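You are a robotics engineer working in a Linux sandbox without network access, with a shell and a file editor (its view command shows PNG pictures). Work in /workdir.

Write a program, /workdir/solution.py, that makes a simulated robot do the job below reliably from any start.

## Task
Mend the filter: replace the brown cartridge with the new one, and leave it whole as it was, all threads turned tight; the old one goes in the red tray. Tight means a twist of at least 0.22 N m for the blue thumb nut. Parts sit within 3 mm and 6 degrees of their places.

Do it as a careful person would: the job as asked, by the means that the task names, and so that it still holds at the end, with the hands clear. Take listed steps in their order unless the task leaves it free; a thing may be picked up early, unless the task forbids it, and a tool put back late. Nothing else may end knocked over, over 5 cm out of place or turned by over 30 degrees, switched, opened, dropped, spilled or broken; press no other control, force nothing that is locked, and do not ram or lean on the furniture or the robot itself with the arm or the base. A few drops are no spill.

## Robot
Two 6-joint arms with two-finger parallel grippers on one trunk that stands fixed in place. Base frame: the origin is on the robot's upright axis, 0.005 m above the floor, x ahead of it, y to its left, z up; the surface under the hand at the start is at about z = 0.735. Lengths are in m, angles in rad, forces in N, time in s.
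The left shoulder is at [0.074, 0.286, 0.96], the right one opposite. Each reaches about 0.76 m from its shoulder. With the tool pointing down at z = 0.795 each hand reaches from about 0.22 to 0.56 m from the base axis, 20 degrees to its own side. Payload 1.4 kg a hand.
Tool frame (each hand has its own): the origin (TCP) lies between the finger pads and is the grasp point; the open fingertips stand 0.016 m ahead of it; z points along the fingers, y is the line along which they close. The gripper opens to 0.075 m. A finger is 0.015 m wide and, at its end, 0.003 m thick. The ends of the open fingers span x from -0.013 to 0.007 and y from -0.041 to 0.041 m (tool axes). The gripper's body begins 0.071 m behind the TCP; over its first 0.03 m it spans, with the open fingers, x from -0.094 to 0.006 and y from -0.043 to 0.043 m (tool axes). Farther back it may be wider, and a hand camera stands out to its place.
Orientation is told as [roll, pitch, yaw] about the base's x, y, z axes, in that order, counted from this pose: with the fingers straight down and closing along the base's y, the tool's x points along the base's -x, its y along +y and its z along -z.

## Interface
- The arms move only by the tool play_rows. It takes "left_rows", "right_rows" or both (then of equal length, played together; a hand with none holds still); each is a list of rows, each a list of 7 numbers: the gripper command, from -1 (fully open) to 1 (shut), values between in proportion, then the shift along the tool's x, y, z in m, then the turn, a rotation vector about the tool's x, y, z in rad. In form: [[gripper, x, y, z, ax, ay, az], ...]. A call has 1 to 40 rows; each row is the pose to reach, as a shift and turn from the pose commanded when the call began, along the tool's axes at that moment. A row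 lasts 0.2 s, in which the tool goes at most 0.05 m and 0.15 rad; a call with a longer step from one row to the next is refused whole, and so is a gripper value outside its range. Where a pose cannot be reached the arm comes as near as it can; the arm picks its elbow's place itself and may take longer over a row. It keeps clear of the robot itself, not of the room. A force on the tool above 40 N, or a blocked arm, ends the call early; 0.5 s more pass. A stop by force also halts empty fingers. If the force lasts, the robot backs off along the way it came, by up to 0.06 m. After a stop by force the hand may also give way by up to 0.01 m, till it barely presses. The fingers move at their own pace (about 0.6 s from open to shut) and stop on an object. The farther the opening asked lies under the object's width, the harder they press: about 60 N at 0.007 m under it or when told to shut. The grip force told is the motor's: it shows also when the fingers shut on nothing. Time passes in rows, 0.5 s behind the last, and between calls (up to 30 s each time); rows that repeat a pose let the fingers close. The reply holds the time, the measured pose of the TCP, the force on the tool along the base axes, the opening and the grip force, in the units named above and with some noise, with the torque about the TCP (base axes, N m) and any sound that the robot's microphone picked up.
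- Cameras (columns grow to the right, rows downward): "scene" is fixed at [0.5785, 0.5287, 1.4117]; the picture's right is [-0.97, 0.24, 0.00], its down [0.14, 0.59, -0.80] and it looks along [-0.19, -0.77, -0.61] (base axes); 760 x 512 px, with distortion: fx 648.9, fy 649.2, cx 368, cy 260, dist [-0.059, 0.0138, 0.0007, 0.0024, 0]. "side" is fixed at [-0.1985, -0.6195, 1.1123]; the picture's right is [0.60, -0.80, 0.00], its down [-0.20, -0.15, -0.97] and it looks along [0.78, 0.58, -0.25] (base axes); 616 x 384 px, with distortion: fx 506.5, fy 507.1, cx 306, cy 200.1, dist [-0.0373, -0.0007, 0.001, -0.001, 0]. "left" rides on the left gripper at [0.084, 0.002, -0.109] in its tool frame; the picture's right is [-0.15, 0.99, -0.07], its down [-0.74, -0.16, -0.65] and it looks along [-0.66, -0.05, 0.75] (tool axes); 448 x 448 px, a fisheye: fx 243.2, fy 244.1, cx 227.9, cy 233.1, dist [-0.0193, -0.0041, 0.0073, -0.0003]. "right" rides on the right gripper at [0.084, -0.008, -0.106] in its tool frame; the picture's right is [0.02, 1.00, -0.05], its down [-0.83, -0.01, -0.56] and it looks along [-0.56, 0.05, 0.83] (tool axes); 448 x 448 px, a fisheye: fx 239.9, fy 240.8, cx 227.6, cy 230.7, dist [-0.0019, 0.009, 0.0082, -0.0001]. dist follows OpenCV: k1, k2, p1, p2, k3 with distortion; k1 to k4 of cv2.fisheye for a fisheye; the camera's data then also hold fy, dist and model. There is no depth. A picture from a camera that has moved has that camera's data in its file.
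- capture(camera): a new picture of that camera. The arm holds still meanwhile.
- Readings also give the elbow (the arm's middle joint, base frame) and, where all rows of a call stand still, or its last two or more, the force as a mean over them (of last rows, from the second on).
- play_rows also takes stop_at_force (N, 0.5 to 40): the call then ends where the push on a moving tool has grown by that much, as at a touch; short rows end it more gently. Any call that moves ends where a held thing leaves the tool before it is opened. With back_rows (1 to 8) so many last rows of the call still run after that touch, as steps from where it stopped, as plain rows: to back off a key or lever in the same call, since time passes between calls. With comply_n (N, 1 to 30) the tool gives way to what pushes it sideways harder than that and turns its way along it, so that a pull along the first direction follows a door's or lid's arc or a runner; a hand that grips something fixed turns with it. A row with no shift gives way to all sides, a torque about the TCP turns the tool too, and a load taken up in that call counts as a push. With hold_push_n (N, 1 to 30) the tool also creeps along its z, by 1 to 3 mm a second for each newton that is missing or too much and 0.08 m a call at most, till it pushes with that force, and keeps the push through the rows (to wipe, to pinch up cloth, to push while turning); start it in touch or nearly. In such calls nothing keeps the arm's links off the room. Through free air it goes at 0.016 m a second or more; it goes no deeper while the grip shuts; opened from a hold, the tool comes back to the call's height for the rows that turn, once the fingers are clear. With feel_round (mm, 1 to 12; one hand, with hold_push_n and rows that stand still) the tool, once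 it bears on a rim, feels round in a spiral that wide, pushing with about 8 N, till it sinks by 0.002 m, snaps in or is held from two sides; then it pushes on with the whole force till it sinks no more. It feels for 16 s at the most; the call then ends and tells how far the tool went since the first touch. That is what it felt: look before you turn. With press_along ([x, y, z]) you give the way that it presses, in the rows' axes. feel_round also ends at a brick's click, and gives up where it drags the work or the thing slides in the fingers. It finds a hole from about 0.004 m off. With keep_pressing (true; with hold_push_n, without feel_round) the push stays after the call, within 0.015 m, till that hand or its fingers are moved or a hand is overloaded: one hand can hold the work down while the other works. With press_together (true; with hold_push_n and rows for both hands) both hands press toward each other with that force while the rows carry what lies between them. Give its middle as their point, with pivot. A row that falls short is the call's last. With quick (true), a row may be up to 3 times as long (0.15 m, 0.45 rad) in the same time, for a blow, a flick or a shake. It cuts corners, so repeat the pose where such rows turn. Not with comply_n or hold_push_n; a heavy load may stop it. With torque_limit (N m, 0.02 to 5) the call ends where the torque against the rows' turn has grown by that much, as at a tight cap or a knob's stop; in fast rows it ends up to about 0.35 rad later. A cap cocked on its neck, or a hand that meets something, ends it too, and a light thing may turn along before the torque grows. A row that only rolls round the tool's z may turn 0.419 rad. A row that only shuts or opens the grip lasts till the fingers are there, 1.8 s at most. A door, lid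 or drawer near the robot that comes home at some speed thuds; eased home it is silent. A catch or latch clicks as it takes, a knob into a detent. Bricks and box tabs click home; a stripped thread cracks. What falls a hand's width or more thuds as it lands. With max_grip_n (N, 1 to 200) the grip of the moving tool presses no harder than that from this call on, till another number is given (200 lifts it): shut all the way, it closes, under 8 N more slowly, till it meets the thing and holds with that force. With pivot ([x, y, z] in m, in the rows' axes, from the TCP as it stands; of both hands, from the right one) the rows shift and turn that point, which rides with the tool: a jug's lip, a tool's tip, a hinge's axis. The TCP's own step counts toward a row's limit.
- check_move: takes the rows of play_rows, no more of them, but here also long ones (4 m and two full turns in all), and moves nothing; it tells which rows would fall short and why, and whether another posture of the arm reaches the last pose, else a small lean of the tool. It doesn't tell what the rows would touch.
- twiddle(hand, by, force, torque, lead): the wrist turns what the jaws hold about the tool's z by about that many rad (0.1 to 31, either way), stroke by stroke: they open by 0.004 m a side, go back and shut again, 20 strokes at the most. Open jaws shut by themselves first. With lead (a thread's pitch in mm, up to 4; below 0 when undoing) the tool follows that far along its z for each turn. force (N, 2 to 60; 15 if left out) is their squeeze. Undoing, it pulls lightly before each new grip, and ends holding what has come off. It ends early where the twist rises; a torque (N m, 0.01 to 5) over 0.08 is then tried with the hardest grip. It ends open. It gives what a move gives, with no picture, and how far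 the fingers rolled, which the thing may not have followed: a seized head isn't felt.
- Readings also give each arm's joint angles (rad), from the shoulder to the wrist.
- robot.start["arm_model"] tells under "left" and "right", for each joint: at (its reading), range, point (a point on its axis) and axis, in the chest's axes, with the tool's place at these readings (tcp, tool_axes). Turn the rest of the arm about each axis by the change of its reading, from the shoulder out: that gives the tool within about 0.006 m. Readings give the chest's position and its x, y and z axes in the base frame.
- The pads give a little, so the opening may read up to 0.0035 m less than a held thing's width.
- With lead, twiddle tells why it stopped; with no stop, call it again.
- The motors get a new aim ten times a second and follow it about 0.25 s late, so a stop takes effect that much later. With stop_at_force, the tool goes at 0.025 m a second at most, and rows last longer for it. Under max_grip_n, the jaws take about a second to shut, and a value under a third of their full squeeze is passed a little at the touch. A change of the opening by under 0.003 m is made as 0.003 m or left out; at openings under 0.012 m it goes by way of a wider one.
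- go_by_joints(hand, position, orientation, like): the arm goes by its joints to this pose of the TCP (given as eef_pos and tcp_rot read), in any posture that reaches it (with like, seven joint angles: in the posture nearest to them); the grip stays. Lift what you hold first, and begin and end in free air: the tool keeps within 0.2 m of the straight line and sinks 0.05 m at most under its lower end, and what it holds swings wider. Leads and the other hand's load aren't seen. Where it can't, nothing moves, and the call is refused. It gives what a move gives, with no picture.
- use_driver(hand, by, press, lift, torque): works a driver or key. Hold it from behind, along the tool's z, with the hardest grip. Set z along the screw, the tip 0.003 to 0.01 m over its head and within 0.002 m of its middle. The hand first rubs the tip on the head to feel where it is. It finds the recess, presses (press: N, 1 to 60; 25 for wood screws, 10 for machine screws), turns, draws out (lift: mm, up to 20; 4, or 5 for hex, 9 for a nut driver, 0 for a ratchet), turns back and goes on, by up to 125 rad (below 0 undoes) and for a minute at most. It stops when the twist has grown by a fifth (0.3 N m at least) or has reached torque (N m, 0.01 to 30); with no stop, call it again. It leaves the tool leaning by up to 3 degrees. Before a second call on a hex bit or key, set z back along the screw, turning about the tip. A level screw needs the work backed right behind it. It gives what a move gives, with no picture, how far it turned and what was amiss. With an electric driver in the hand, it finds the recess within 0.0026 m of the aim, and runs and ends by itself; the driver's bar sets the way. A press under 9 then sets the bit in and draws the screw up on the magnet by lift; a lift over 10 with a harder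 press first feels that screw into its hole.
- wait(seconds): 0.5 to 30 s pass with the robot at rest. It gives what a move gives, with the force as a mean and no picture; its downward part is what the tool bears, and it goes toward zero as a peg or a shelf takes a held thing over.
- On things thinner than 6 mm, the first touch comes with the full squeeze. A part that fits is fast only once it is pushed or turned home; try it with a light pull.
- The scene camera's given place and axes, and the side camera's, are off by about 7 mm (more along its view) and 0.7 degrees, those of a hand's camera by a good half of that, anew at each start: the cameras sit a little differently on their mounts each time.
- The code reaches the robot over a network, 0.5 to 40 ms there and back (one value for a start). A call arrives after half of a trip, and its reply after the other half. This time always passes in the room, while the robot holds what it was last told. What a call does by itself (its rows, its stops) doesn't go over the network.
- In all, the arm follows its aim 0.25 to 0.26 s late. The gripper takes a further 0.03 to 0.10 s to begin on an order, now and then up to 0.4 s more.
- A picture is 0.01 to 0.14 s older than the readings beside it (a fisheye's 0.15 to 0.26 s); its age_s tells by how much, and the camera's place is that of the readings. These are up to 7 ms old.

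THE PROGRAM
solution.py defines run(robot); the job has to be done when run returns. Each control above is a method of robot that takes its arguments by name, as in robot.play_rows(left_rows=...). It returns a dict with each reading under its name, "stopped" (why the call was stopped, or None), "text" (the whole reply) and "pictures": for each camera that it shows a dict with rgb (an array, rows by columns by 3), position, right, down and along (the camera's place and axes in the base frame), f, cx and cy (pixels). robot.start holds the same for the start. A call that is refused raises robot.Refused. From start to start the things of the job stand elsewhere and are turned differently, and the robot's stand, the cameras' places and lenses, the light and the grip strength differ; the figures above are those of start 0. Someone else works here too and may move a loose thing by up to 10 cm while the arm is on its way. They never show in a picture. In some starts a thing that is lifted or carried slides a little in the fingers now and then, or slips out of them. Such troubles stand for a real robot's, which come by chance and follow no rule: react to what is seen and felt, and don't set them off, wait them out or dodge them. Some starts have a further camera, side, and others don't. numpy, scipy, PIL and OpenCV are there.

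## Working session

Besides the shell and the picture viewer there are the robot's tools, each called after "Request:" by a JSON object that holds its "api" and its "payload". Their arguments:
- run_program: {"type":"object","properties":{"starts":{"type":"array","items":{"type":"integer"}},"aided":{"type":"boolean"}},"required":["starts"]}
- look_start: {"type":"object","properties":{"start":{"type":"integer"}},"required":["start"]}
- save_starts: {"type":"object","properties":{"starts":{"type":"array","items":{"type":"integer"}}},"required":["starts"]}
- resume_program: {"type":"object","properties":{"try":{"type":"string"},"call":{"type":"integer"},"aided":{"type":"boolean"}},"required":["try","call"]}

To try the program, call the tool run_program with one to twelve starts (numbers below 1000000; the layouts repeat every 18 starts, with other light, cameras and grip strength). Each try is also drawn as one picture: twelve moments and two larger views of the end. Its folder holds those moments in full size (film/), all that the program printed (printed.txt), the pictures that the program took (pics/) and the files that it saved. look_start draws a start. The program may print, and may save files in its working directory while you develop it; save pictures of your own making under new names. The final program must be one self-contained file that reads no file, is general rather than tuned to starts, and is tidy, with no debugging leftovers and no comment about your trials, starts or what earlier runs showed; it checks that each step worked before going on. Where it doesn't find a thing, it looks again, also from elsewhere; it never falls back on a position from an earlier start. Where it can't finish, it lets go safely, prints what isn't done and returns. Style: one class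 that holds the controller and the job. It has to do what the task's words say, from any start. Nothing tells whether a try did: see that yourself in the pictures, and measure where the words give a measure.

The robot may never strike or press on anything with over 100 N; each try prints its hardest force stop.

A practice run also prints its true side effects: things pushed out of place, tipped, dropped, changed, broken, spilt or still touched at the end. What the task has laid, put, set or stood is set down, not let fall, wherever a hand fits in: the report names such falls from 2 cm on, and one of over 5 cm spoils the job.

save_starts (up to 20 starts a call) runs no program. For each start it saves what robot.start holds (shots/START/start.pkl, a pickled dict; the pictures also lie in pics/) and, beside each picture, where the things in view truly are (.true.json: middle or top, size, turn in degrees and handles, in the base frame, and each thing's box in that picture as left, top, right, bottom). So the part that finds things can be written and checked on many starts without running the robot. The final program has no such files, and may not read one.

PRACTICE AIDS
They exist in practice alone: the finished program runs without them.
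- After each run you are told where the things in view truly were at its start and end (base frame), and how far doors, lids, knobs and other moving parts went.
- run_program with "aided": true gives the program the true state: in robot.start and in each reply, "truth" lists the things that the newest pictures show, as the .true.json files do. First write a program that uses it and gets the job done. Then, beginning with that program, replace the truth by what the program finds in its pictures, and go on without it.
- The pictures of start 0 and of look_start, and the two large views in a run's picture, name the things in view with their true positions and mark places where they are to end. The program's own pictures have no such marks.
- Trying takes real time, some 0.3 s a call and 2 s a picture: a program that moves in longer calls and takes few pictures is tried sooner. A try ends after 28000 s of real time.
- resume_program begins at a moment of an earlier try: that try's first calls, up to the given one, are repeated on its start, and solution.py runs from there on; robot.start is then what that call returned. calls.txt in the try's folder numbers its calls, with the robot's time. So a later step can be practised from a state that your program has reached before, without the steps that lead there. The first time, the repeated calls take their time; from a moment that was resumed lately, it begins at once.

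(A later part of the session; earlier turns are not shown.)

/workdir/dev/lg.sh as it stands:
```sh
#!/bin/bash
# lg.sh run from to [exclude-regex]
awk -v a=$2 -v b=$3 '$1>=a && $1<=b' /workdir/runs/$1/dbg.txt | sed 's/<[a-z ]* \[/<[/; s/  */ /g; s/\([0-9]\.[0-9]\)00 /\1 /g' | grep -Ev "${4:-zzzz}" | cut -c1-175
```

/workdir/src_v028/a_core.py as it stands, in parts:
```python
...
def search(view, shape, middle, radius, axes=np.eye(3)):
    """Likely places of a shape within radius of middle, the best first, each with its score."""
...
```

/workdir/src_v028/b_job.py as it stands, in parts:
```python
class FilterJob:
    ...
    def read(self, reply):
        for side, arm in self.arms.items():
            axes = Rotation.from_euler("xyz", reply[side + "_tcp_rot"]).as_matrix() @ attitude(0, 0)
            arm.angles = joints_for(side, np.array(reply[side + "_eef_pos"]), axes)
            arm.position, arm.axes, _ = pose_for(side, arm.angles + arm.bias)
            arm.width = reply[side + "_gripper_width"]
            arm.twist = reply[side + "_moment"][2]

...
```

```bash
cd /workdir && dev/lg.sh 029_start201 410 584 'set_jaws|best_grip|\.play 1 ' | cut -c1-140
```

```text
410 471 watch plate [6.0 -0.2 23.5] lean 11.228 
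410 471 > mount
410 471 > thread_on 0.028 0.111
411 474 .play 8 [376.3 311.7 939.4] w 20.7 F [0.3, -0.4, -1.3] Mz 0.010
412 475 .play 7 [534.4 313.6 950.8] w 20.7 F [-0.5, 0.1, 0.2] Mz -0.010
413 477 .play 4 [533.7 312.6 924.1] w 20.7 F [3.7, -0.5, 0.7] Mz -0.010
414 477 watch plate [6.0 -0.2 23.8] lean 11.194 
414 477 spot filter p=[532.7 314.0 722.4] q=0.906 s=0.936 tilt[0.2 0.1] 
414 477 over_rod 0.171 err [-0.7 -2.0 6.3] foot [-0.5 -1.7 177.3] 
415 478 .play 4 [533.5 314.2 916.2] w 20.7 F [3.5, -0.2, 1.0] Mz 0.040
416 478 watch plate [5.9 -0.1 23.8] lean 10.888 
416 478 spot filter p=[532.4 315.8 722.8] q=0.938 s=0.941 tilt[0.2 0.1] 
416 478 over_rod 0.171 err [-0.7 -2.0 -2.1] foot [-0.2 -1.8 168.9] 
417 478 watch plate [5.9 -0.1 23.8] lean 11.008 
417 478 spot filter p=[532.4 315.8 722.9] q=0.930 s=0.940 tilt[0.2 0.1] 
417 478 over_rod 0.164 err [-0.6 -2.0 4.8] foot [-0.2 -1.7 168.8] 
418 480 .play 4 [534.4 314.9 911.6] w 20.7 F [2.4, 0.3, 1.2] Mz 0.020
419 480 watch plate [6.0 -0.1 23.7] lean 10.901 
419 480 spot filter p=[532.2 316.2 722.7] q=0.917 s=0.949 tilt[0.3 0.1] 
419 480 over_rod 0.164 err [0.0 -1.8 0.5] foot [0.8 -1.5 164.5] 
420 481 .play 4 [534.7 316.5 913.1] w 20.7 F [-1.5, -0.1, 0.4] Mz 0.020
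421 481 watch plate [6.0 -0.1 23.6] lean 10.899 
421 481 spot filter p=[532.5 316.5 722.1] q=0.939 s=0.942 tilt[0.1 0.0] 
421 481 over_rod 0.164 err [0.4 -0.2 2.7] foot [1.0 -0.1 166.7] 
422 482 .play 4 [534.6 317.0 913.1] w 20.7 F [-0.5, -1.0, -0.3] Mz 0.020
422 482 > lower [534.3 316.7 913.1] M 0.060
436 492 < lower True
437 492 watch plate [5.8 -0.2 23.9] lean 10.847 
437 492 spot filter p=[531.5 315.6 722.8] q=0.965 s=0.954 tilt[0.2 0.1] 
437 492 over_rod 0.111 err [0.5 0.5 32.6] foot [0.9 0.7 143.6] 
437 492 > rub [533.1 316.1 858.4] M 0.003
438 499 .play 29 [532.9 316.5 883.0] w 20.7 F [3.3, 0.1, 0.7] Mz 0.000
438 499 > lower [533.1 316.1 883.0] M 0.029
454 510 < lower True
455 510 watch plate [5.7 -0.2 24.0] lean 11.510 
455 510 spot filter p=[531.1 315.6 723.0] q=0.930 s=0.476 tilt[0.0 0.3] 
455 510 over_rod 0.111 err [0.8 -0.3 -0.2] foot [0.7 0.3 110.8] 
455 510 > let_go
457 512 .play 2 [532.5 315.7 858.9] w 38.9 F [0.3, -0.4, -0.3] Mz 0.020
458 515 .play 9 [532.6 315.9 924.3] w 38.9 F [-4.5, -0.6, -1.0] Mz 0.020
459 515 spot filter p=[532.4 315.3 721.5] q=0.915 s=0.954 tilt[-0.1 0.2] 
459 515 sight plate p=[532.6 315.7 831.8] q=0.938 r=-0.001 tilt[0.3 0.1] 
459 515 > shift flask . [532.4 315.3 747.5]
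459 515 > take flask [532.4 315.3 747.5]
460 517 .play 8 [455.8 175.8 930.1] w 74.7 F [2.5, -0.2, -0.4] Mz 0.020
461 519 .play 5 [459.1 173.7 871.3] w 74.7 F [-0.2, -0.4, 1.3] Mz 0.030
461 519 > close_on flask -0.131 0.436 (0.022 0.008 0.000)
462 519 spot flask None 
462 519 spot flask None 
463 520 .play 5 [458.5 173.9 926.2] w 74.7 F [0.8, 0.4, -1.2] Mz -0.010
464 522 .play 7 [341.9 210.5 1026.8] w 74.7 F [-0.4, 0.8, -2.4] Mz 0.010
465 522 spot flask p=[467.6 169.4 717.8] q=0.573 s=0.484 tilt[-0.3 0.1] 
466 524 .play 7 [457.2 173.3 936.9] w 74.7 F [-1.7, 0.1, 0.3] Mz -0.030
467 526 .play 5 [460.8 172.4 872.6] w 74.7 F [-0.2, 0.1, 0.1] Mz -0.070
468 528 .play 6 [463.7 168.5 835.8] w 74.7 F [1.5, 0.6, 0.7] Mz 0.010
469 528 spot flask None 
470 529 .play 4 [463.5 169.6 819.8] w 74.7 F [0.2, -0.4, 0.0] Mz -0.030
471 529 spot flask p=[462.0 172.2 724.8] q=0.656 s=0.307 tilt[-0.1 0.1] 
472 530 .play 4 [456.1 172.8 814.2] w 74.7 F [2.6, -0.5, 0.1] Mz 0.000
473 530 spot flask p=[460.8 172.3 726.5] q=0.625 s=0.348 tilt[0.0 -0.0] 
474 532 .play 4 [455.4 173.4 821.8] w 74.7 F [2.1, -1.1, -1.4] Mz 0.040
475 532 spot flask p=[461.3 172.7 726.3] q=0.625 s=0.399 tilt[0.0 0.1] 
476 534 .play 2 [455.4 173.4 822.3] w 56.6 F [1.1, 0.5, 0.2] Mz 0.010
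476 534 < close_on True
476 534 > lift
477 536 .play 7 [453.3 174.4 826.0] w 56.6 F [-0.6, -0.6, -2.0] Mz -0.030
478 537 .play 6 [451.7 173.7 843.3] w 56.6 F [0.2, 0.1, -2.6] Mz -0.020
479 537 watch flask [36.6 0.7 88.4] lean 26.271 
479 537 > mount
479 537 > thread_on -0.666 0.026
480 541 .play 13 [449.0 175.6 1020.1] w 56.6 F [-3.0, 1.4, -1.8] Mz 0.010
481 543 .play 8 [527.1 317.0 1020.7] w 56.6 F [-3.0, -0.8, -1.9] Mz 0.040
482 544 .play 4 [527.5 319.3 993.4] w 56.6 F [4.0, 0.1, 0.9] Mz -0.010
483 544 watch flask [35.3 0.0 95.4] lean 23.6 
483 544 spot filter p=[535.3 313.5 721.8] q=0.892 s=0.938 tilt[-0.3 0.3] 
483 544 over_rod 0.171 err [-2.2 1.3 -1.0] foot [-1.2 -1.0 170.3] 
484 546 .play 4 [530.6 319.1 1000.1] w 56.6 F [-2.7, 0.0, -1.6] Mz 0.000
485 546 watch flask [36.8 -0.3 88.4] lean 26.266 
485 546 spot filter p=[535.2 311.2 720.9] q=0.923 s=0.944 tilt[-0.2 0.3] 
485 546 over_rod 0.171 err [0.8 3.1 12.7] foot [-0.8 5.9 183.6] 
486 547 .play 4 [529.1 317.0 981.1] w 56.6 F [3.8, 0.7, 0.7] Mz -0.020
487 547 watch flask [36.7 0.1 88.5] lean 26.097 
487 547 spot filter p=[535.2 311.5 722.2] q=0.905 s=0.932 tilt[-0.4 0.4] 
487 547 over_rod 0.171 err [-0.2 0.8 -7.8] foot [-3.3 2.5 163.1] 
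488 548 .play 4 [528.9 316.3 985.7] w 56.6 F [1.4, 0.6, -0.6] Mz -0.070
489 548 watch flask [37.1 0.4 88.1] lean 26.506 
489 548 spot filter p=[534.8 312.1 722.4] q=0.929 s=0.941 tilt[-0.3 0.3] 
489 548 over_rod 0.171 err [0.1 -0.2 -3.1] foot [-1.9 1.2 167.8] 
490 548 spot filter p=[534.8 312.0 722.3] q=0.929 s=0.943 tilt[-0.3 0.3] 
490 548 over_rod 0.125 err [-0.2 0.1 43.0] foot [-1.9 1.2 167.9] 
491 550 .play 7 [528.6 315.4 944.9] w 56.6 F [2.1, 1.0, 0.1] Mz 0.010
492 550 spot filter p=[534.0 313.3 722.9] q=0.946 s=0.858 tilt[-0.3 0.2] 
492 550 over_rod 0.125 err [0.2 -1.9 1.6] foot [-0.2 -1.7 126.6] 
493 550 spot filter p=[534.0 313.3 723.0] q=0.961 s=0.875 tilt[-0.3 0.2] 
493 550 over_rod 0.080 err [-0.0 -1.7 46.6] foot [-0.2 -1.6 126.6] 
494 552 .play 7 [533.0 311.7 907.6] w 56.6 F [0.6, -0.7, -0.1] Mz 0.000
495 552 spot filter p=[532.2 315.0 723.8] q=0.821 s=0.840 tilt[0.4 -0.3] 
495 552 over_rod 0.080 err [5.3 -6.3 8.3] foot [8.4 -8.4 88.6] 
496 554 .play 4 [533.2 312.7 905.0] w 56.6 F [1.3, -0.4, 0.6] Mz 0.000
497 554 spot filter p=[532.4 315.3 724.0] q=0.819 s=0.850 tilt[0.3 -0.3] 
497 554 over_rod 0.060 err [5.6 -5.7 25.6] foot [8.7 -7.6 85.8] 
498 555 .play 5 [535.6 312.6 890.4] w 56.6 F [1.1, -0.9, 0.6] Mz 0.000
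499 555 spot filter p=[532.0 315.6 724.1] q=0.886 s=0.885 tilt[0.1 -0.2] 
499 555 over_rod 0.060 err [8.5 -6.3 10.9] foot [12.7 -8.2 71.3] 
500 557 .play 5 [535.2 312.2 889.0] w 56.6 F [-0.9, -1.5, -0.3] Mz 0.020
501 557 spot filter p=[531.7 315.6 723.8] q=0.899 s=0.891 tilt[0.0 -0.5] 
501 557 over_rod 0.060 err [8.4 -6.5 9.8] foot [12.4 -8.6 70.1] 
502 558 .play 4 [534.7 312.3 888.2] w 56.6 F [-1.7, -0.7, -0.5] Mz 0.000
502 558 > lower [526.7 318.6 888.2] M 0.047
505 560 < lower True
506 560 spot filter p=[531.7 316.0 723.9] q=0.886 s=0.897 tilt[-0.3 -0.2] 
506 560 over_rod 0.026 err [7.2 -5.9 44.2] foot [10.4 -8.2 70.5] 
506 560 > rub [526.6 319.4 845.3] M 0.003
507 567 .play 29 [533.8 313.2 888.9] w 56.6 F [0.9, -2.2, -0.8] Mz -0.020
507 567 > lower [526.6 319.4 888.9] M 0.048
510 569 < lower True
511 569 spot filter p=[531.4 316.2 724.5] q=0.852 s=0.869 tilt[-0.2 -0.2] 
511 569 over_rod 0.026 err [7.0 -5.3 43.0] foot [10.1 -7.6 69.4] 
511 569 > rub [526.3 319.6 845.9] M 0.004
512 575 .play 29 [532.5 313.5 888.8] w 56.6 F [0.8, -0.4, -0.9] Mz -0.070
512 575 > lower [526.3 319.6 888.8] M 0.047
515 577 < lower True
516 577 spot filter p=[531.5 316.2 724.4] q=0.894 s=0.871 tilt[-0.0 -0.3] 
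516 577 over_rod 0.026 err [5.5 -4.9 42.7] foot [8.5 -6.9 69.0] 
516 577 > lift
517 579 .play 7 [534.3 313.5 897.2] w 56.6 F [2.1, 1.0, -1.6] Mz -0.010
518 583 .play 15 [532.2 313.0 991.3] w 56.6 F [-3.4, 0.6, -1.5] Mz -0.010
519 584 .play 4 [531.0 313.1 1027.5] w 56.6 F [-2.8, -0.6, -2.5] Mz 0.010
520 586 .play 4 [527.4 317.7 1024.5] w 56.6 F [-2.5, -0.6, -2.7] Mz 0.020
521 587 .play 4 [526.6 319.7 995.6] w 56.6 F [3.9, 0.2, -0.1] Mz -0.010
522 587 watch flask [37.1 0.4 88.1] lean 26.506 
522 587 spot filter p=[535.1 314.4 722.2] q=0.892 s=0.914 tilt[-0.5 0.2] 
522 587 over_rod 0.171 err [-1.8 1.1 7.0] foot [-4.6 1.2 177.9] 
523 588 .play 4 [527.6 318.7 988.7] w 56.6 F [3.7, 0.7, 0.6] Mz -0.010
524 588 watch flask [37.1 0.4 88.1] lean 26.506 
524 588 spot filter p=[535.0 312.1 722.1] q=0.907 s=0.925 tilt[-0.5 0.2] 
524 588 over_rod 0.171 err [-0.8 2.5 0.2] foot [-3.0 3.2 171.2] 
525 588 spot filter p=[535.1 312.1 722.0] q=0.896 s=0.921 tilt[-0.5 0.2] 
525 588 over_rod 0.125 err [-1.2 2.7 46.3] foot [-3.0 3.2 171.3] 
526 590 .play 7 [531.7 316.9 945.5] w 56.6 F [2.8, 0.7, -0.6] Mz 0.000
527 590 spot filter p=[533.7 311.7 722.8] q=0.917 s=0.908 tilt[-0.4 0.3] 
527 590 over_rod 0.125 err [3.9 1.2 2.3] foot [4.2 2.5 127.3] 
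528 592 .play 4 [529.2 317.7 942.4] w 56.6 F [0.7, -1.1, -0.8] Mz 0.000
529 592 spot filter p=[533.8 313.3 723.0] q=0.913 s=0.894 tilt[-0.6 0.3] 
529 592 over_rod 0.080 err [1.2 0.4 44.0] foot [1.3 1.0 124.0] 
530 594 .play 7 [549.1 310.9 933.8] w 56.6 F [1.8, 0.0, 10.6] Mz -0.010
531 594 spot filter p=[531.9 316.2 721.9] q=0.910 s=0.868 tilt[0.3 -0.8] 
531 594 over_rod 0.080 err [21.8 -7.8 36.5] foot [34.2 -11.9 118.1] 
532 596 .play 7 [548.7 312.5 933.8] w 56.6 F [-1.5, 0.0, 8.0] Mz 0.000
533 596 spot filter p=[531.9 317.7 722.0] q=0.920 s=0.865 tilt[0.3 -0.7] 
533 596 over_rod 0.060 err [21.6 -7.9 56.4] foot [34.3 -11.8 118.1] 
534 598 .play 9 [522.8 320.9 855.9] w 55.9 F [0.5, -2.9, -1.0] Mz -0.010
535 598 spot filter p=[528.4 316.6 723.9] q=0.880 s=0.736 tilt[0.2 -0.5] 
535 598 over_rod 0.060 err [-0.7 1.3 -23.3] foot [-2.4 0.7 36.6] 
536 600 .play 5 [522.5 320.7 862.8] w 55.9 F [2.6, -2.3, -3.5] Mz -0.030
537 600 spot filter p=[528.0 316.3 724.6] q=0.721 s=0.703 tilt[0.8 -0.6] 
537 600 over_rod 0.060 err [-1.3 1.5 -17.2] foot [-3.2 1.9 42.6] 
538 602 .play 5 [522.6 320.7 863.8] w 55.9 F [3.5, -1.3, -2.7] Mz -0.010
538 602 > lower [523.8 319.2 863.8] M 0.022
548 609 < lower True
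549 609 spot filter p=[529.8 315.7 723.5] q=0.877 s=0.772 tilt[0.1 -0.4] 
549 609 over_rod 0.026 err [-1.1 0.7 4.7] foot [-1.4 1.6 30.7] 
549 609 > let_go
551 611 .play 2 [503.2 324.7 836.8] w 74.7 F [-0.4, -0.5, 1.1] Mz 0.030
552 613 .play 9 [485.8 328.5 906.5] w 74.7 F [0.4, 0.7, -1.0] Mz -0.020
552 613 > feel_on_rod flask
553 614 .play 4 [487.3 328.5 937.0] w 36.6 F [-1.3, 0.3, -2.1] Mz 0.020
554 616 .play 5 [528.5 320.0 945.6] w 36.6 F [-1.8, 0.3, -0.1] Mz -0.030
555 616 spot filter p=[532.9 311.9 721.8] q=0.903 s=0.928 tilt[0.0 -0.2] 
556 618 .play 5 [529.2 316.9 928.8] w 36.6 F [-0.6, -0.2, 0.7] Mz 0.030
557 618 spot filter p=[532.4 311.5 722.3] q=0.927 s=0.904 tilt[0.1 -0.0] 
558 619 .play 4 [527.2 314.4 921.9] w 36.6 F [-0.4, 0.3, 0.6] Mz -0.020
559 619 spot filter p=[532.3 311.1 722.2] q=0.915 s=0.904 tilt[-0.0 -0.0] 
560 620 .play 4 [527.6 314.3 921.6] w 36.6 F [-0.8, 0.3, -0.6] Mz -0.030
561 620 spot filter p=[532.1 311.5 722.7] q=0.924 s=0.889 tilt[0.0 0.0] 
562 622 .play 4 [528.4 315.5 911.0] w 36.6 F [3.2, 0.6, 0.8] Mz -0.040
563 622 spot filter p=[532.4 312.6 723.1] q=0.944 s=0.880 tilt[-0.1 -0.1] 
563 622 > lower [528.1 316.0 911.2] M 0.041 2.000
582 635 < lower True
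582 635 FELT 144.586
583 637 .play 6 [528.1 315.7 900.1] w 36.6 F [0.2, -0.9, -1.1] Mz -0.010
583 637 ! mount RuntimeError('the flask does not sit down in its place')
583 637 > recover flask
584 638 .play 2 [528.5 315.5 901.4] w 74.7 F [0.6, -0.5, 0.0] Mz -0.010
```

```bash
cd /workdir && cat dev/lk.py; python3 dev/lk.py 029_start201 4 2 130,90,330,330 475 479 489 492 495 499 529 531 475r 489r 492r 499r
```

```text
# lk.py run cols scale crop|- n1 n2 ... (or a:b)
import sys,pickle; sys.path[:0]=['/workdir/dev','/workdir/src']
from vis import Draw,tile
from a_core import *
def load(run): return pickle.load(open('/workdir/runs/%s/looks.pkl'%run,'rb'))
def view(L):
    p=dict(L['pic']); p['rgb']=cv2.imdecode(p['rgb'],1); v=make_view(p); v.eye,v.axes=L['eye'],L['axes']; v.raw=p['rgb']; hide_gripper(v,*L['tool']); return v
def draw(L,box,sc,fits=True):
    d=Draw(cv2.imdecode(L['pic']['rgb'],1),box,sc); best={}
    for n,f in L['fits']:
        if 'pixels' in f and f['quality']>=best.get(n,{'quality':-1})['quality']: best[n]=f
    for n,f in best.items() if fits else ():
        d.pts(f['pixels'][f['matched']],r=0.8); d.pts(f['pixels'][~f['matched']],(0,0,255),r=0.8)
    cv2.putText(d.im,'%d '%L['n']+' '.join('%s %.2f'%(n[:3],f['quality']) for n,f in best.items()),(3,15),0,0.5,(255,0,255),1); return d.im
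if __name__=='__main__':
    Ls=load(sys.argv[1]); box=(0,0,448,448) if sys.argv[4]=='-' else tuple(map(int,sys.argv[4].split(',')))
    sel=[]
    for a in sys.argv[5:]:
        raw=a.endswith('r'); a=a.rstrip('r')
        lo,hi=(map(int,a.split(':')) if ':' in a else (int(a),int(a))); sel+=[(L,not raw) for L in Ls if lo<=L['n']<=hi]
    tile([draw(L,box,float(sys.argv[3]),f) for L,f in sel],int(sys.argv[2]),'/workdir/pics/o.png')
```

View /workdir/pics/o.png

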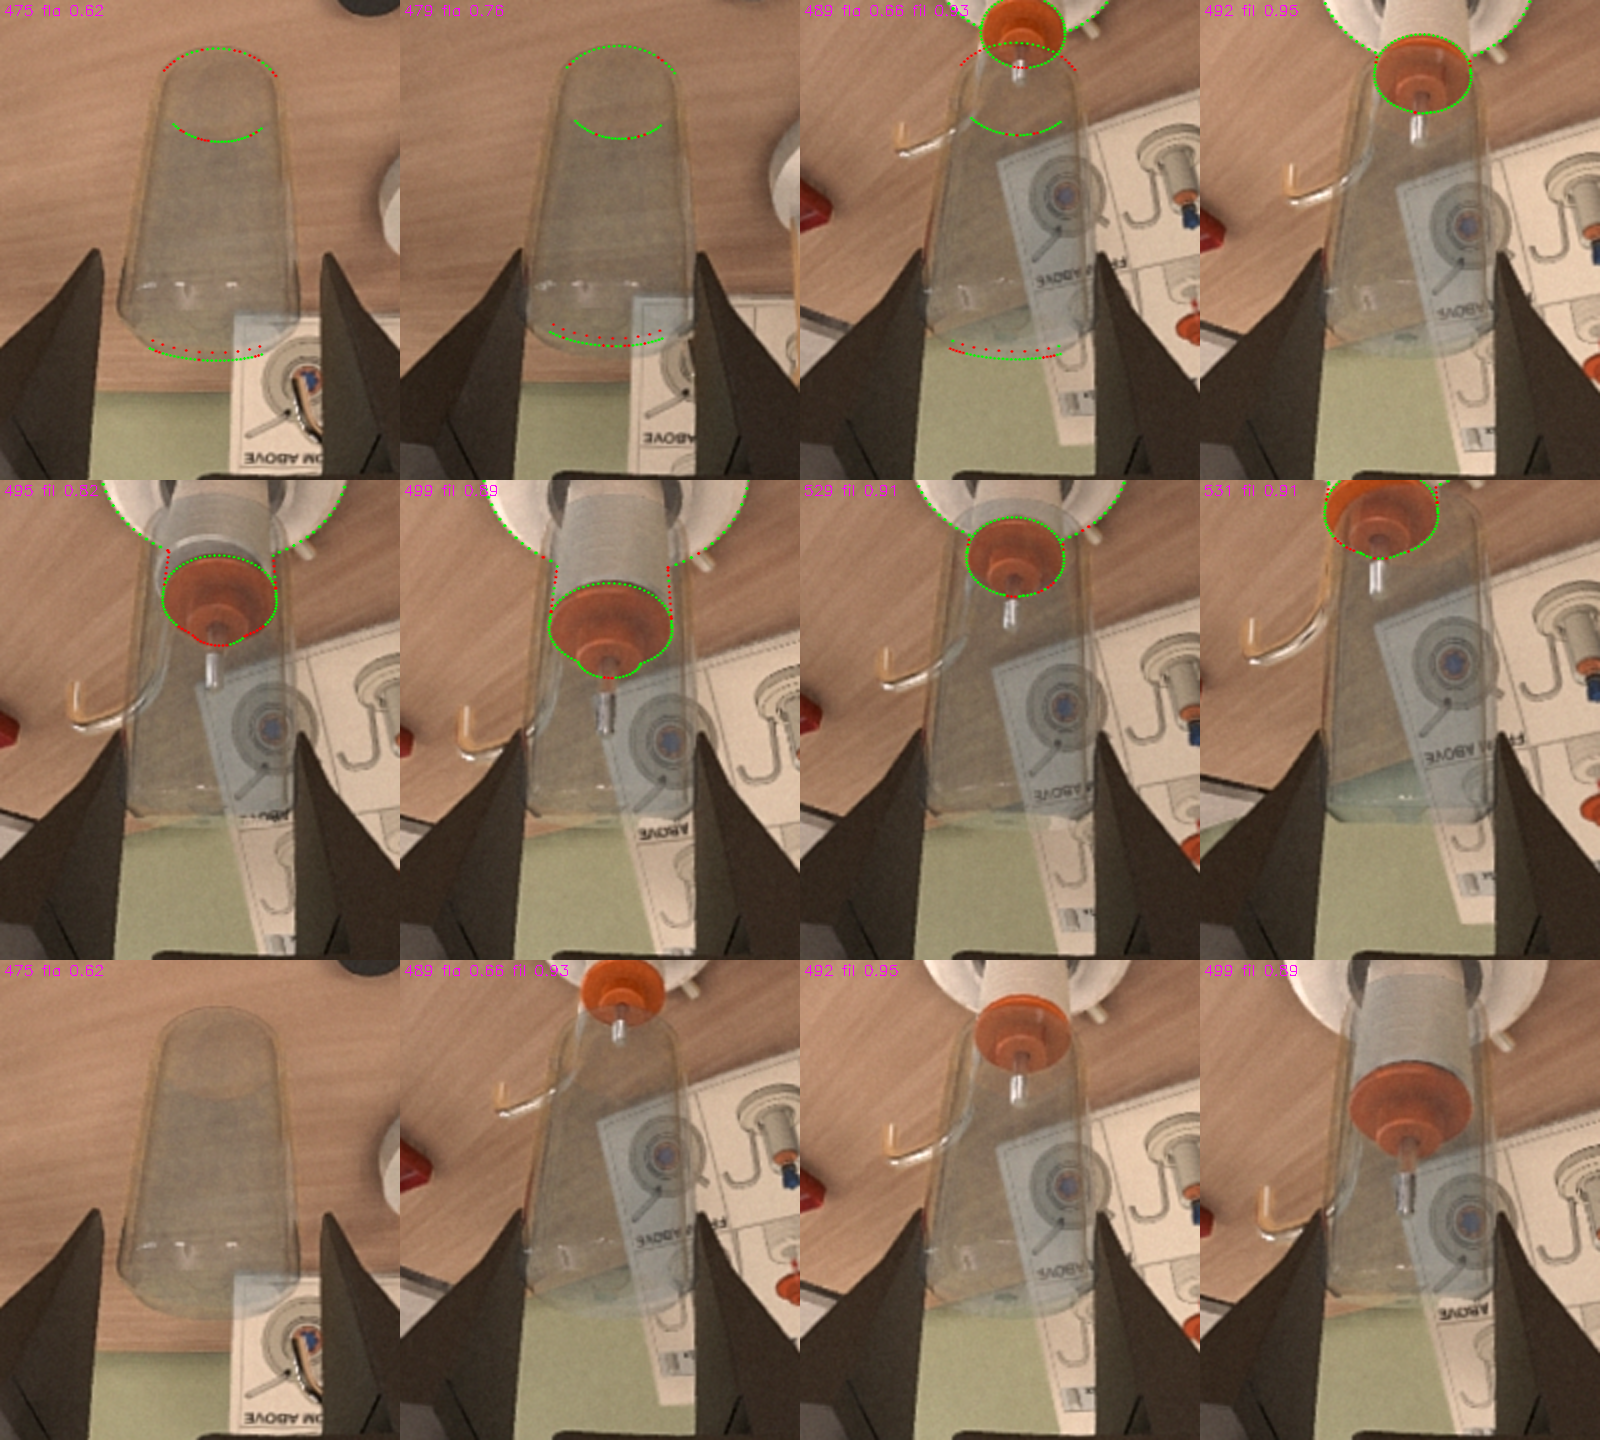

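```bash
cd /workdir && cat dev/t21.py; cat dev/fj.py; cat > dev/s30.py <<'E'
import re,glob,sys,pickle,numpy as np
sys.path[:0]=['/workdir/dev','/workdir/src']
for d in sorted(glob.glob('/workdir/runs/02[569]_*')):
    s=open(d+'/dbg.txt').read().split('\n')
    fz=[float(m[1]) for l in s if (m:=re.search(r'spot filter p=\[\S+ \S+ (\S+)\]',l))]; T=np.median(fz)
    ev=[];on=False;last=None;w=None;ph=0
    for i,l in enumerate(s):
        if '> shift flask' in l: on=True; ev.append('||')
        elif '> shift' in l: on=False
        if not on: continue
        if (m:=re.search(r'spot flask p=\[\S+ \S+ (\S+)\] q=(\S+)',l)): ev.append('s%.0f/%s'%(float(m[1])-T,m[2][2:4]))
        if 'spot flask None' in l: ev.append('s-')
        if (m:=re.search(r'watch flask \[(\S+) \S+ (\S+)\] lean (\S+)',l)):
            x='w%.0f'%np.hypot(float(m[1])+3,float(m[2])-5)
            if ev[-1]!=x: ev.append(x)
        if '> rub' in l: ev.append('RUB')
        if (m:=re.search(r'over_rod 0.026 .* foot \[(\S+) (\S+) (\S+)\]',l)): ev.append('seat%s'%m[3])
        if (m:=re.search(r'FELT (\S+)',l)): ev.append('F%.0f'%float(m[1]))
    print(d[-3:],' '.join(ev)[:190])
E
python3 dev/s30.py
```

```text
from t17 import *
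from fj import Fake
for s,run,A,B,first,err in cases():
    Ls=[L for L in load(run) if 'flask' in L['places'] and L['n']<=B['n'] and any(k=='flask' for k,f in L['fits']) and not L['held']]
    job=Fake(); o=[]
    for L in Ls:
        f=max([f for k,f in L['fits'] if k=='flask'],key=lambda f:f['quality']); v=view(L); job.places=L['places']
        g=job.spot(v,'flask',np.r_[f['position'][:2],L['places']['flask'][2]],0.02)
        o.append('None' if g is None else '%.0f/%.0f(%.1f)'%((g.position-f['position'])@unit(f['position']-v.eye)*1000,1000*(g.position-L['places']['filter'])[2],g.merit))
    print('%3d %4.1f'%(s,norm(err[:2])),*o)
import types
M=types.ModuleType('M'); exec(open('/workdir/src/a_core.py').read()+open('/workdir/src/b_job.py').read(),M.__dict__)
class Fake(M.FilterJob):
    def __init__(s): s.fallen={}; s.stack={}
100 || w92 w91 s-1/54 s- || s-8/44 s- s-10/62 s-10/66 s-1/64 s-1/66 s-6/66 s0/66 s0/68 s0/70 w92 w93 seat24.5 F137
101 || w91 w97 s2/79 || s1/83 s3/82 s4/85 s4/86 s4/83 s4/79 w90 w96 w90 w96 seat30.9 F137
102 
103 || w93 s-1/78 || s-2/81 s-1/85 s0/86 s1/70 s-4/72 s1/76 w92 seat26.4 F137
104 || w93 w92 s-1/83 || s-2/75 s-1/84 s2/70 s2/76 s1/78 s2/78 w91 w96 seat21.9 F138
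105 || w90 w89 s-1/62 || s-4/57 s-3/59 s-1/61 s-1/64 s0/62 s-6/62 s2/65 s-2/39 s2/61 w96 seat25.6 F138
106 || w93 w92 s-3/52 s-4/57 || s-6/58 s- s-3/58 s-3/59 s-0/68 w91 w92 seat23.4 F137
107 || w91 s-2/83 || s-1/78 s-1/85 s-1/87 s0/94 s0/94 s0/94 w91 seat25.5 F138
108 || w90 w89 s-5/61 s-1/56 || s-7/64 s-5/63 s-5/57 s-5/57 s-4/55 s-3/54 s-3/57 s-3/57 s-3/60 s-2/61 s-2/58 s-2/58 w92 seat47.4 RUB seat47.3 RUB seat47.3 w92 seat47.0 RUB seat47.1 RUB seat47.3 
109 || w93 s-5/55 s- || s-5/51 s- s-5/51 s- s-2/59 s-2/59 w92 w91 seat24.7 F138
110 || w93 s-3/59 || s-7/60 s-6/71 s-4/70 s-2/62 s-1/74 s-1/72 w90 seat24.1 F137
111 || w91 s0/82 || s-0/81 s0/93 s2/87 s2/83 s3/85 s3/80 w91 w92 w97 w91 w92 seat26.6 F137
112 || w90 w91 s-0/68 || s- s- s-3/61 s0/57 s0/58 s-0/60 s-0/60 s7/59 s0/61 s0/79 w92 seat25.5 F137
113 || w91 w92 s1/79 || s-0/84 s3/76 s2/84 s4/74 s4/69 s-2/71 s-2/70 s4/77 w90 w92 w95 w90 w89 seat36.7 RUB seat26.8 F138
114 || w91 s1/54 s1/54 || s-2/57 s-2/80 s-2/76 s-1/72 s-1/86 s-1/81 w91 seat25.1 F138
115 || w90 s-1/88 || s-3/80 s-2/82 s-1/83 s-1/67 s1/77 s2/80 w92 seat33.7 RUB seat33.8 RUB seat33.8 w92 s- s- s0/51 s- s- s4/46 s- s- s4/44 s- s- s11/49 s23/84 s26/73 s27/72 w41 s- s- s19/85 s30
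116 || w93 w94 s-2/79 || s- s9/75 s-3/72 s-2/81 s-1/86 s-1/85 s0/72 s-0/85 w94 seat30.5 F138
117 || w90 s-2/85 || s-3/79 s-2/79 s-0/90 s-0/83 s0/79 s0/82 w91 w90 w95 seat21.9 F137
120 || w91
124 || w88 s0/75 || s-2/70 s-0/76 s0/82 s1/84 s1/82 s1/82 w91 w90 w91 w90 seat25.4 F137
126 || w91 w97 s2/93 || s1/85 s3/88 s4/87 s4/86 s4/87 s4/86 w93 seat37.2 RUB seat26.9 F137
127 || w90 w89 s3/45 s- || s-4/53 s- s2/41 s- s-1/57 s-2/57 s-1/70 s-1/65 s-0/69 w89 w91 seat29.3 F145 w91 seat38.7 RUB seat28.3 F138
128 || w87 s-0/86 || s-1/84 s0/84 s0/88 s1/91 s1/90 s1/87 w92 w91 seat25.1 F137
129 || w91 s-0/68 || s-2/64 s0/64 s3/64 s1/68 s- s2/53 s- s-3/59 s- w91 w92 seat20.9 F137
200 || w93 w94 s- s- s-2/50 || s-5/56 s- s-2/66 s-1/59 s1/58 s1/64 s1/62 w94 w93 seat25.6 F138
201 || w90 w96 s4/54 s- || s- s- s-5/57 s- s2/65 s4/62 s3/62 w92 w98 w92 seat70.5 RUB seat69.4 RUB seat69.0 w92 seat30.7 F145 w93 w92 seat65.4 RUB seat52.6 RUB seat52.6 w92 seat51.1 RUB seat51.3
202 || w93 s-1/63 || s-0/61 s-1/66 s-0/75 s0/77 s0/77 s0/79 w85 seat30.6 F138
203 || w94 w93 s3/74 || s2/84 s3/79 s4/85 s4/72 s4/76 s4/80 w94 w95 w100 seat44.2 RUB seat26.1 F137
204 || w92 w93 s-2/80 || s-3/80 s-1/87 s-2/96 s-0/87 s0/85 s-0/89 w94 seat25.5 F138
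205 || w94 w99 s-1/78 || s-2/75 s-0/84 s0/79 s2/78 s3/76 s3/76 w93 w94 seat26.5 F137
206 || w91 w92 s-1/79 || s-2/76 s-2/83 s-0/89 s-1/87 w89 w88 seat25.8 F137
207 || w88 w89 s-1/82 || s-3/76 s-1/89 s-0/84 s0/83 s1/86 s0/80 w93 w98 w93 seat31.6 F136
208 || w91 w90 s-2/70 || s2/51 s2/51 s-3/67 s-0/88 s0/89 s0/86 s1/78 w91 w96 seat24.8 F138
209 || w91 s2/88 || s-0/86 s3/89 s3/88 s4/86 s4/86 s4/86 w91 w97 seat26.8 F137
210 || w87 w92 s0/81 || s-1/77 s-0/78 s0/76 s0/79 s3/74 s2/76 w93 seat26.0 F138
211 || w91 w92 s-1/83 || s-2/82 s1/91 s0/80 s2/81 s3/78 s2/81 w98 w94 seat25.7 F138
```

```bash
cd /workdir && dev/lg.sh 029_start201 736 801 'set_jaws|\.play 1 ' | cut -c1-130; grep -hE "sight (plate|washer|new|old)" runs/02[569]*/dbg.txt | sed -E 's/.*sight ([a-z]*).*(q=0?\.?[0-9]\.?[0-9]).*/\1 \2/; s/.*sight ([a-z]*) .*/\1 none/' | cut -c1-13 | sort | uniq -c | awk '{printf "%s %s:%s; ",$2,$3,$1}'
```

```text
736 798 spot filter None 
736 798 over_rod 0.026 err [-0.0 0.0 8.5] foot [-1.1 1.7 34.5] 
736 798 > let_go
738 800 .play 2 [527.0 317.8 853.9] w 74.7 F [-0.1, 0.5, 0.2] Mz 0.020
739 802 .play 9 [528.8 317.4 923.6] w 74.7 F [-0.4, 0.1, -1.5] Mz -0.020
739 802 > feel_on_rod flask
739 802 > best_grip flask [533.2 313.8 749.7]
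739 802 < best_grip (0.491 -0.669 0.436)
740 804 .play 4 [528.9 317.9 935.7] w 36.6 F [1.6, -0.1, -0.8] Mz 0.020
741 805 .play 4 [526.8 317.4 943.2] w 36.6 F [-2.5, -0.3, -0.6] Mz 0.000
742 805 spot filter None 
742 805 spot filter None 
743 808 .play 11 [407.0 309.4 1021.7] w 36.6 F [-0.7, 1.2, -1.3] Mz -0.030
744 808 spot filter p=[535.8 313.5 721.4] q=0.574 s=0.512 tilt[0.0 0.2] 
745 812 .play 15 [528.6 316.5 929.2] w 36.6 F [-2.7, -0.8, -0.5] Mz 0.050
746 812 spot filter None 
746 812 spot filter None 
747 815 .play 11 [412.4 310.8 1017.8] w 36.6 F [1.0, 0.0, -0.8] Mz -0.030
748 815 spot filter p=[535.3 313.8 721.4] q=0.576 s=0.517 tilt[0.0 0.4] 
749 818 .play 15 [529.2 319.8 930.7] w 36.6 F [-2.1, -1.2, -1.4] Mz 0.020
750 818 spot filter None 
750 818 spot filter None 
751 822 .play 11 [408.4 310.4 1016.6] w 36.6 F [0.4, 0.4, -0.5] Mz -0.040
752 822 spot filter p=[535.3 313.6 721.2] q=0.571 s=0.509 tilt[0.2 0.3] 
753 825 .play 15 [530.1 320.3 930.2] w 36.6 F [-3.0, -0.8, -1.1] Mz 0.010
754 825 spot filter None 
754 825 spot filter None 
755 828 .play 11 [409.1 311.4 1016.2] w 36.6 F [1.3, -0.5, -0.9] Mz 0.000
756 828 spot filter p=[535.6 313.5 722.2] q=0.598 s=0.519 tilt[0.2 0.1] 
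757 833 .play 18 [531.0 318.7 916.7] w 36.6 F [-2.6, -0.4, -0.5] Mz -0.010
758 833 spot filter None 
758 833 spot filter None 
759 834 .play 4 [531.9 318.5 934.5] w 36.6 F [-2.2, -0.7, -0.8] Mz 0.010
760 837 .play 11 [410.2 312.1 1019.6] w 36.6 F [0.4, -0.9, -1.5] Mz -0.010
761 837 spot filter p=[535.4 313.5 721.6] q=0.556 s=0.510 tilt[0.0 0.2] 
762 841 .play 18 [529.7 317.9 914.9] w 36.6 F [-1.9, -1.2, -0.6] Mz 0.040
763 841 spot filter None 
763 841 spot filter None 
764 843 .play 4 [532.1 318.2 932.5] w 36.6 F [-4.0, -1.0, -1.7] Mz 0.050
765 846 .play 11 [410.4 309.9 1020.5] w 36.6 F [1.4, 0.3, 1.1] Mz -0.040
766 846 spot filter p=[536.0 313.8 721.2] q=0.580 s=0.540 tilt[-0.0 0.2] 
767 850 .play 18 [528.1 319.5 910.7] w 36.6 F [-3.8, -0.4, -0.4] Mz 0.030
767 850 > lower [530.7 317.9 909.2] M 0.041 2.000
785 863 < lower True
785 863 FELT 146.458
786 865 .play 6 [531.2 317.6 899.5] w 36.6 F [-0.2, -0.2, -1.3] Mz 0.010
786 865 ! mount RuntimeError('the flask does not sit down in its place')
786 865 > recover flask
787 866 .play 2 [531.2 318.0 899.6] w 74.7 F [0.4, 0.0, -0.3] Mz 0.020
788 868 .play 6 [532.3 318.1 917.1] w 74.7 F [-1.0, 0.0, 0.2] Mz 0.010
788 868 > take flask [532.4 315.3 747.5]
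788 868 > best_grip flask [536.0 313.8 759.6] [532.4 315.3 747.5] 0.000
788 868 < best_grip (0.652 -0.669 0.436)
789 869 .play 4 [532.6 317.9 932.4] w 74.7 F [0.5, -0.5, -0.9] Mz 0.010
790 870 .play 4 [532.0 316.8 931.7] w 74.7 F [1.9, -0.2, 0.2] Mz -0.030
791 872 .play 4 [533.5 317.1 908.4] w 74.7 F [-1.4, 0.2, 0.0] Mz -0.030
791 872 > close_on flask -0.669 0.436 (0.022 0.008 0.000)
792 872 spot filter None 
792 872 spot filter None 
793 873 .play 4 [533.9 316.6 931.3] w 74.7 F [-0.3, -0.6, -0.7] Mz -0.010
794 876 .play 11 [409.6 309.2 1020.4] w 74.7 F [2.1, -0.3, 0.6] Mz -0.030
795 876 spot filter p=[535.3 313.0 721.4] q=0.571 s=0.510 tilt[-0.0 0.1] 
795 876 sight flask p=[535.3 313.1 759.8] r=0.0 
795 876 < close_on False
795 876 > best_grip flask [535.3 313.0 759.8] [532.4 315.3 747.5] 0.000
795 876 < best_grip (0.665 -0.671 0.436)
796 879 .play 11 [530.0 315.8 935.8] w 74.7 F [-2.6, -1.5, -0.9] Mz 0.010
797 881 .play 4 [532.6 315.9 907.7] w 74.7 F [-0.4, -1.2, 0.9] Mz -0.010
797 881 > close_on flask -0.671 0.436 (0.022 0.008 0.000)
798 881 spot filter None 
798 881 spot filter None 
799 882 .play 4 [531.9 315.7 925.2] w 74.7 F [-0.8, 0.2, -1.3] Mz 0.000
800 885 .play 11 [409.0 310.1 1020.5] w 74.7 F [0.1, 0.7, -1.1] Mz -0.040
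801 885 spot filter p=[535.6 313.2 722.0] q=0.571 s=0.519 tilt[-0.2 0.1] 
801 885 sight flask p=[535.4 313.3 760.5] r=0.0 
801 885 < close_on False
801 885 > best_grip flask [535.6 313.2 760.5] [532.4 315.3 747.5] 0.500
801 885 < best_grip (0.583 0.901 0.436)
new q=0.55:2; new q=0.56:1; new q=0.57:2; new q=0.58:3; new q=0.59:2; new q=0.60:2; new q=0.61:2; new q=0.62:2; new q=0.63:1; new q=0.65:1; new q=0.66:1; new q=0.68:1; new q=0.69:4; new q=0.70:1; new q=0.71:2; new q=0.72:3; new q=0.73:3; new q=0.74:6; new q=0.75:2; new q=0.76:7; new q=0.77:7; new q=0.78:10; new q=0.79:3; new q=0.80:4; new q=0.81:7; new q=0.82:5; new q=0.83:9; new q=0.84:6; new q=0.85:12; new q=0.86:4; new q=0.87:12; new q=0.88:12; new q=0.89:18; new q=0.90:9; new q=0.91:9; new q=0.92:6; new q=0.93:9; new q=0.94:10; new q=0.95:6; new q=0.96:7; new q=0.97:2; new q=0.98:4; new q=0.99:1; new q=1.0:12; old q=0.65:2; old q=0.66:1; old q=0.68:2; old q=0.69:3; old q=0.70:1; old q=0.71:10; old q=0.72:2; old q=0.73:2; old q=0.74:8; old q=0.75:4; old q=0.76:12; old q=0.77:11; old q=0.78:12; old q=0.79:13; old q=0.80:9; old q=0.81:16; old q=0.82:15; old q=0.83:10; old q=0.84:6; old q=0.85:7; old q=0.86:10; old q=0.87:8; old q=0.88:4; old q=0.89:6; old q=0.90:6; old q=0.91:2; old q=0.92:4; old q=0.93:4; old q=0.94:5; old q=0.95:3; old q=0.96:4; old q=0.97:4; old q=1.0:2; plate q=0.74:1; plate q=0.75:3; plate q=0.76:1; plate q=0.77:2; plate q=0.78:2; plate q=0.79:2; plate q=0.80:4; plate q=0.81:7; plate q=0.82:8; plate q=0.83:2; plate q=0.84:5; plate q=0.85:7; plate q=0.86:8; plate q=0.87:5; plate q=0.88:11; plate q=0.89:8; plate q=0.90:16; plate q=0.91:27; plate q=0.92:11; plate q=0.93:21; plate q=0.94:17; plate q=0.95:24; plate q=0.96:17; plate q=0.97:7; plate q=0.98:19; plate q=1.0:100; washer q=0.87:1; washer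 q=0.88:2; washer q=0.90:2; washer q=0.91:3; washer q=0.92:5; washer q=0.93:3; washer q=0.94:12; washer q=0.95:11; washer q=0.96:10; washer q=0.97:15; washer q=0.98:21; washer q=1.0:242; 
```

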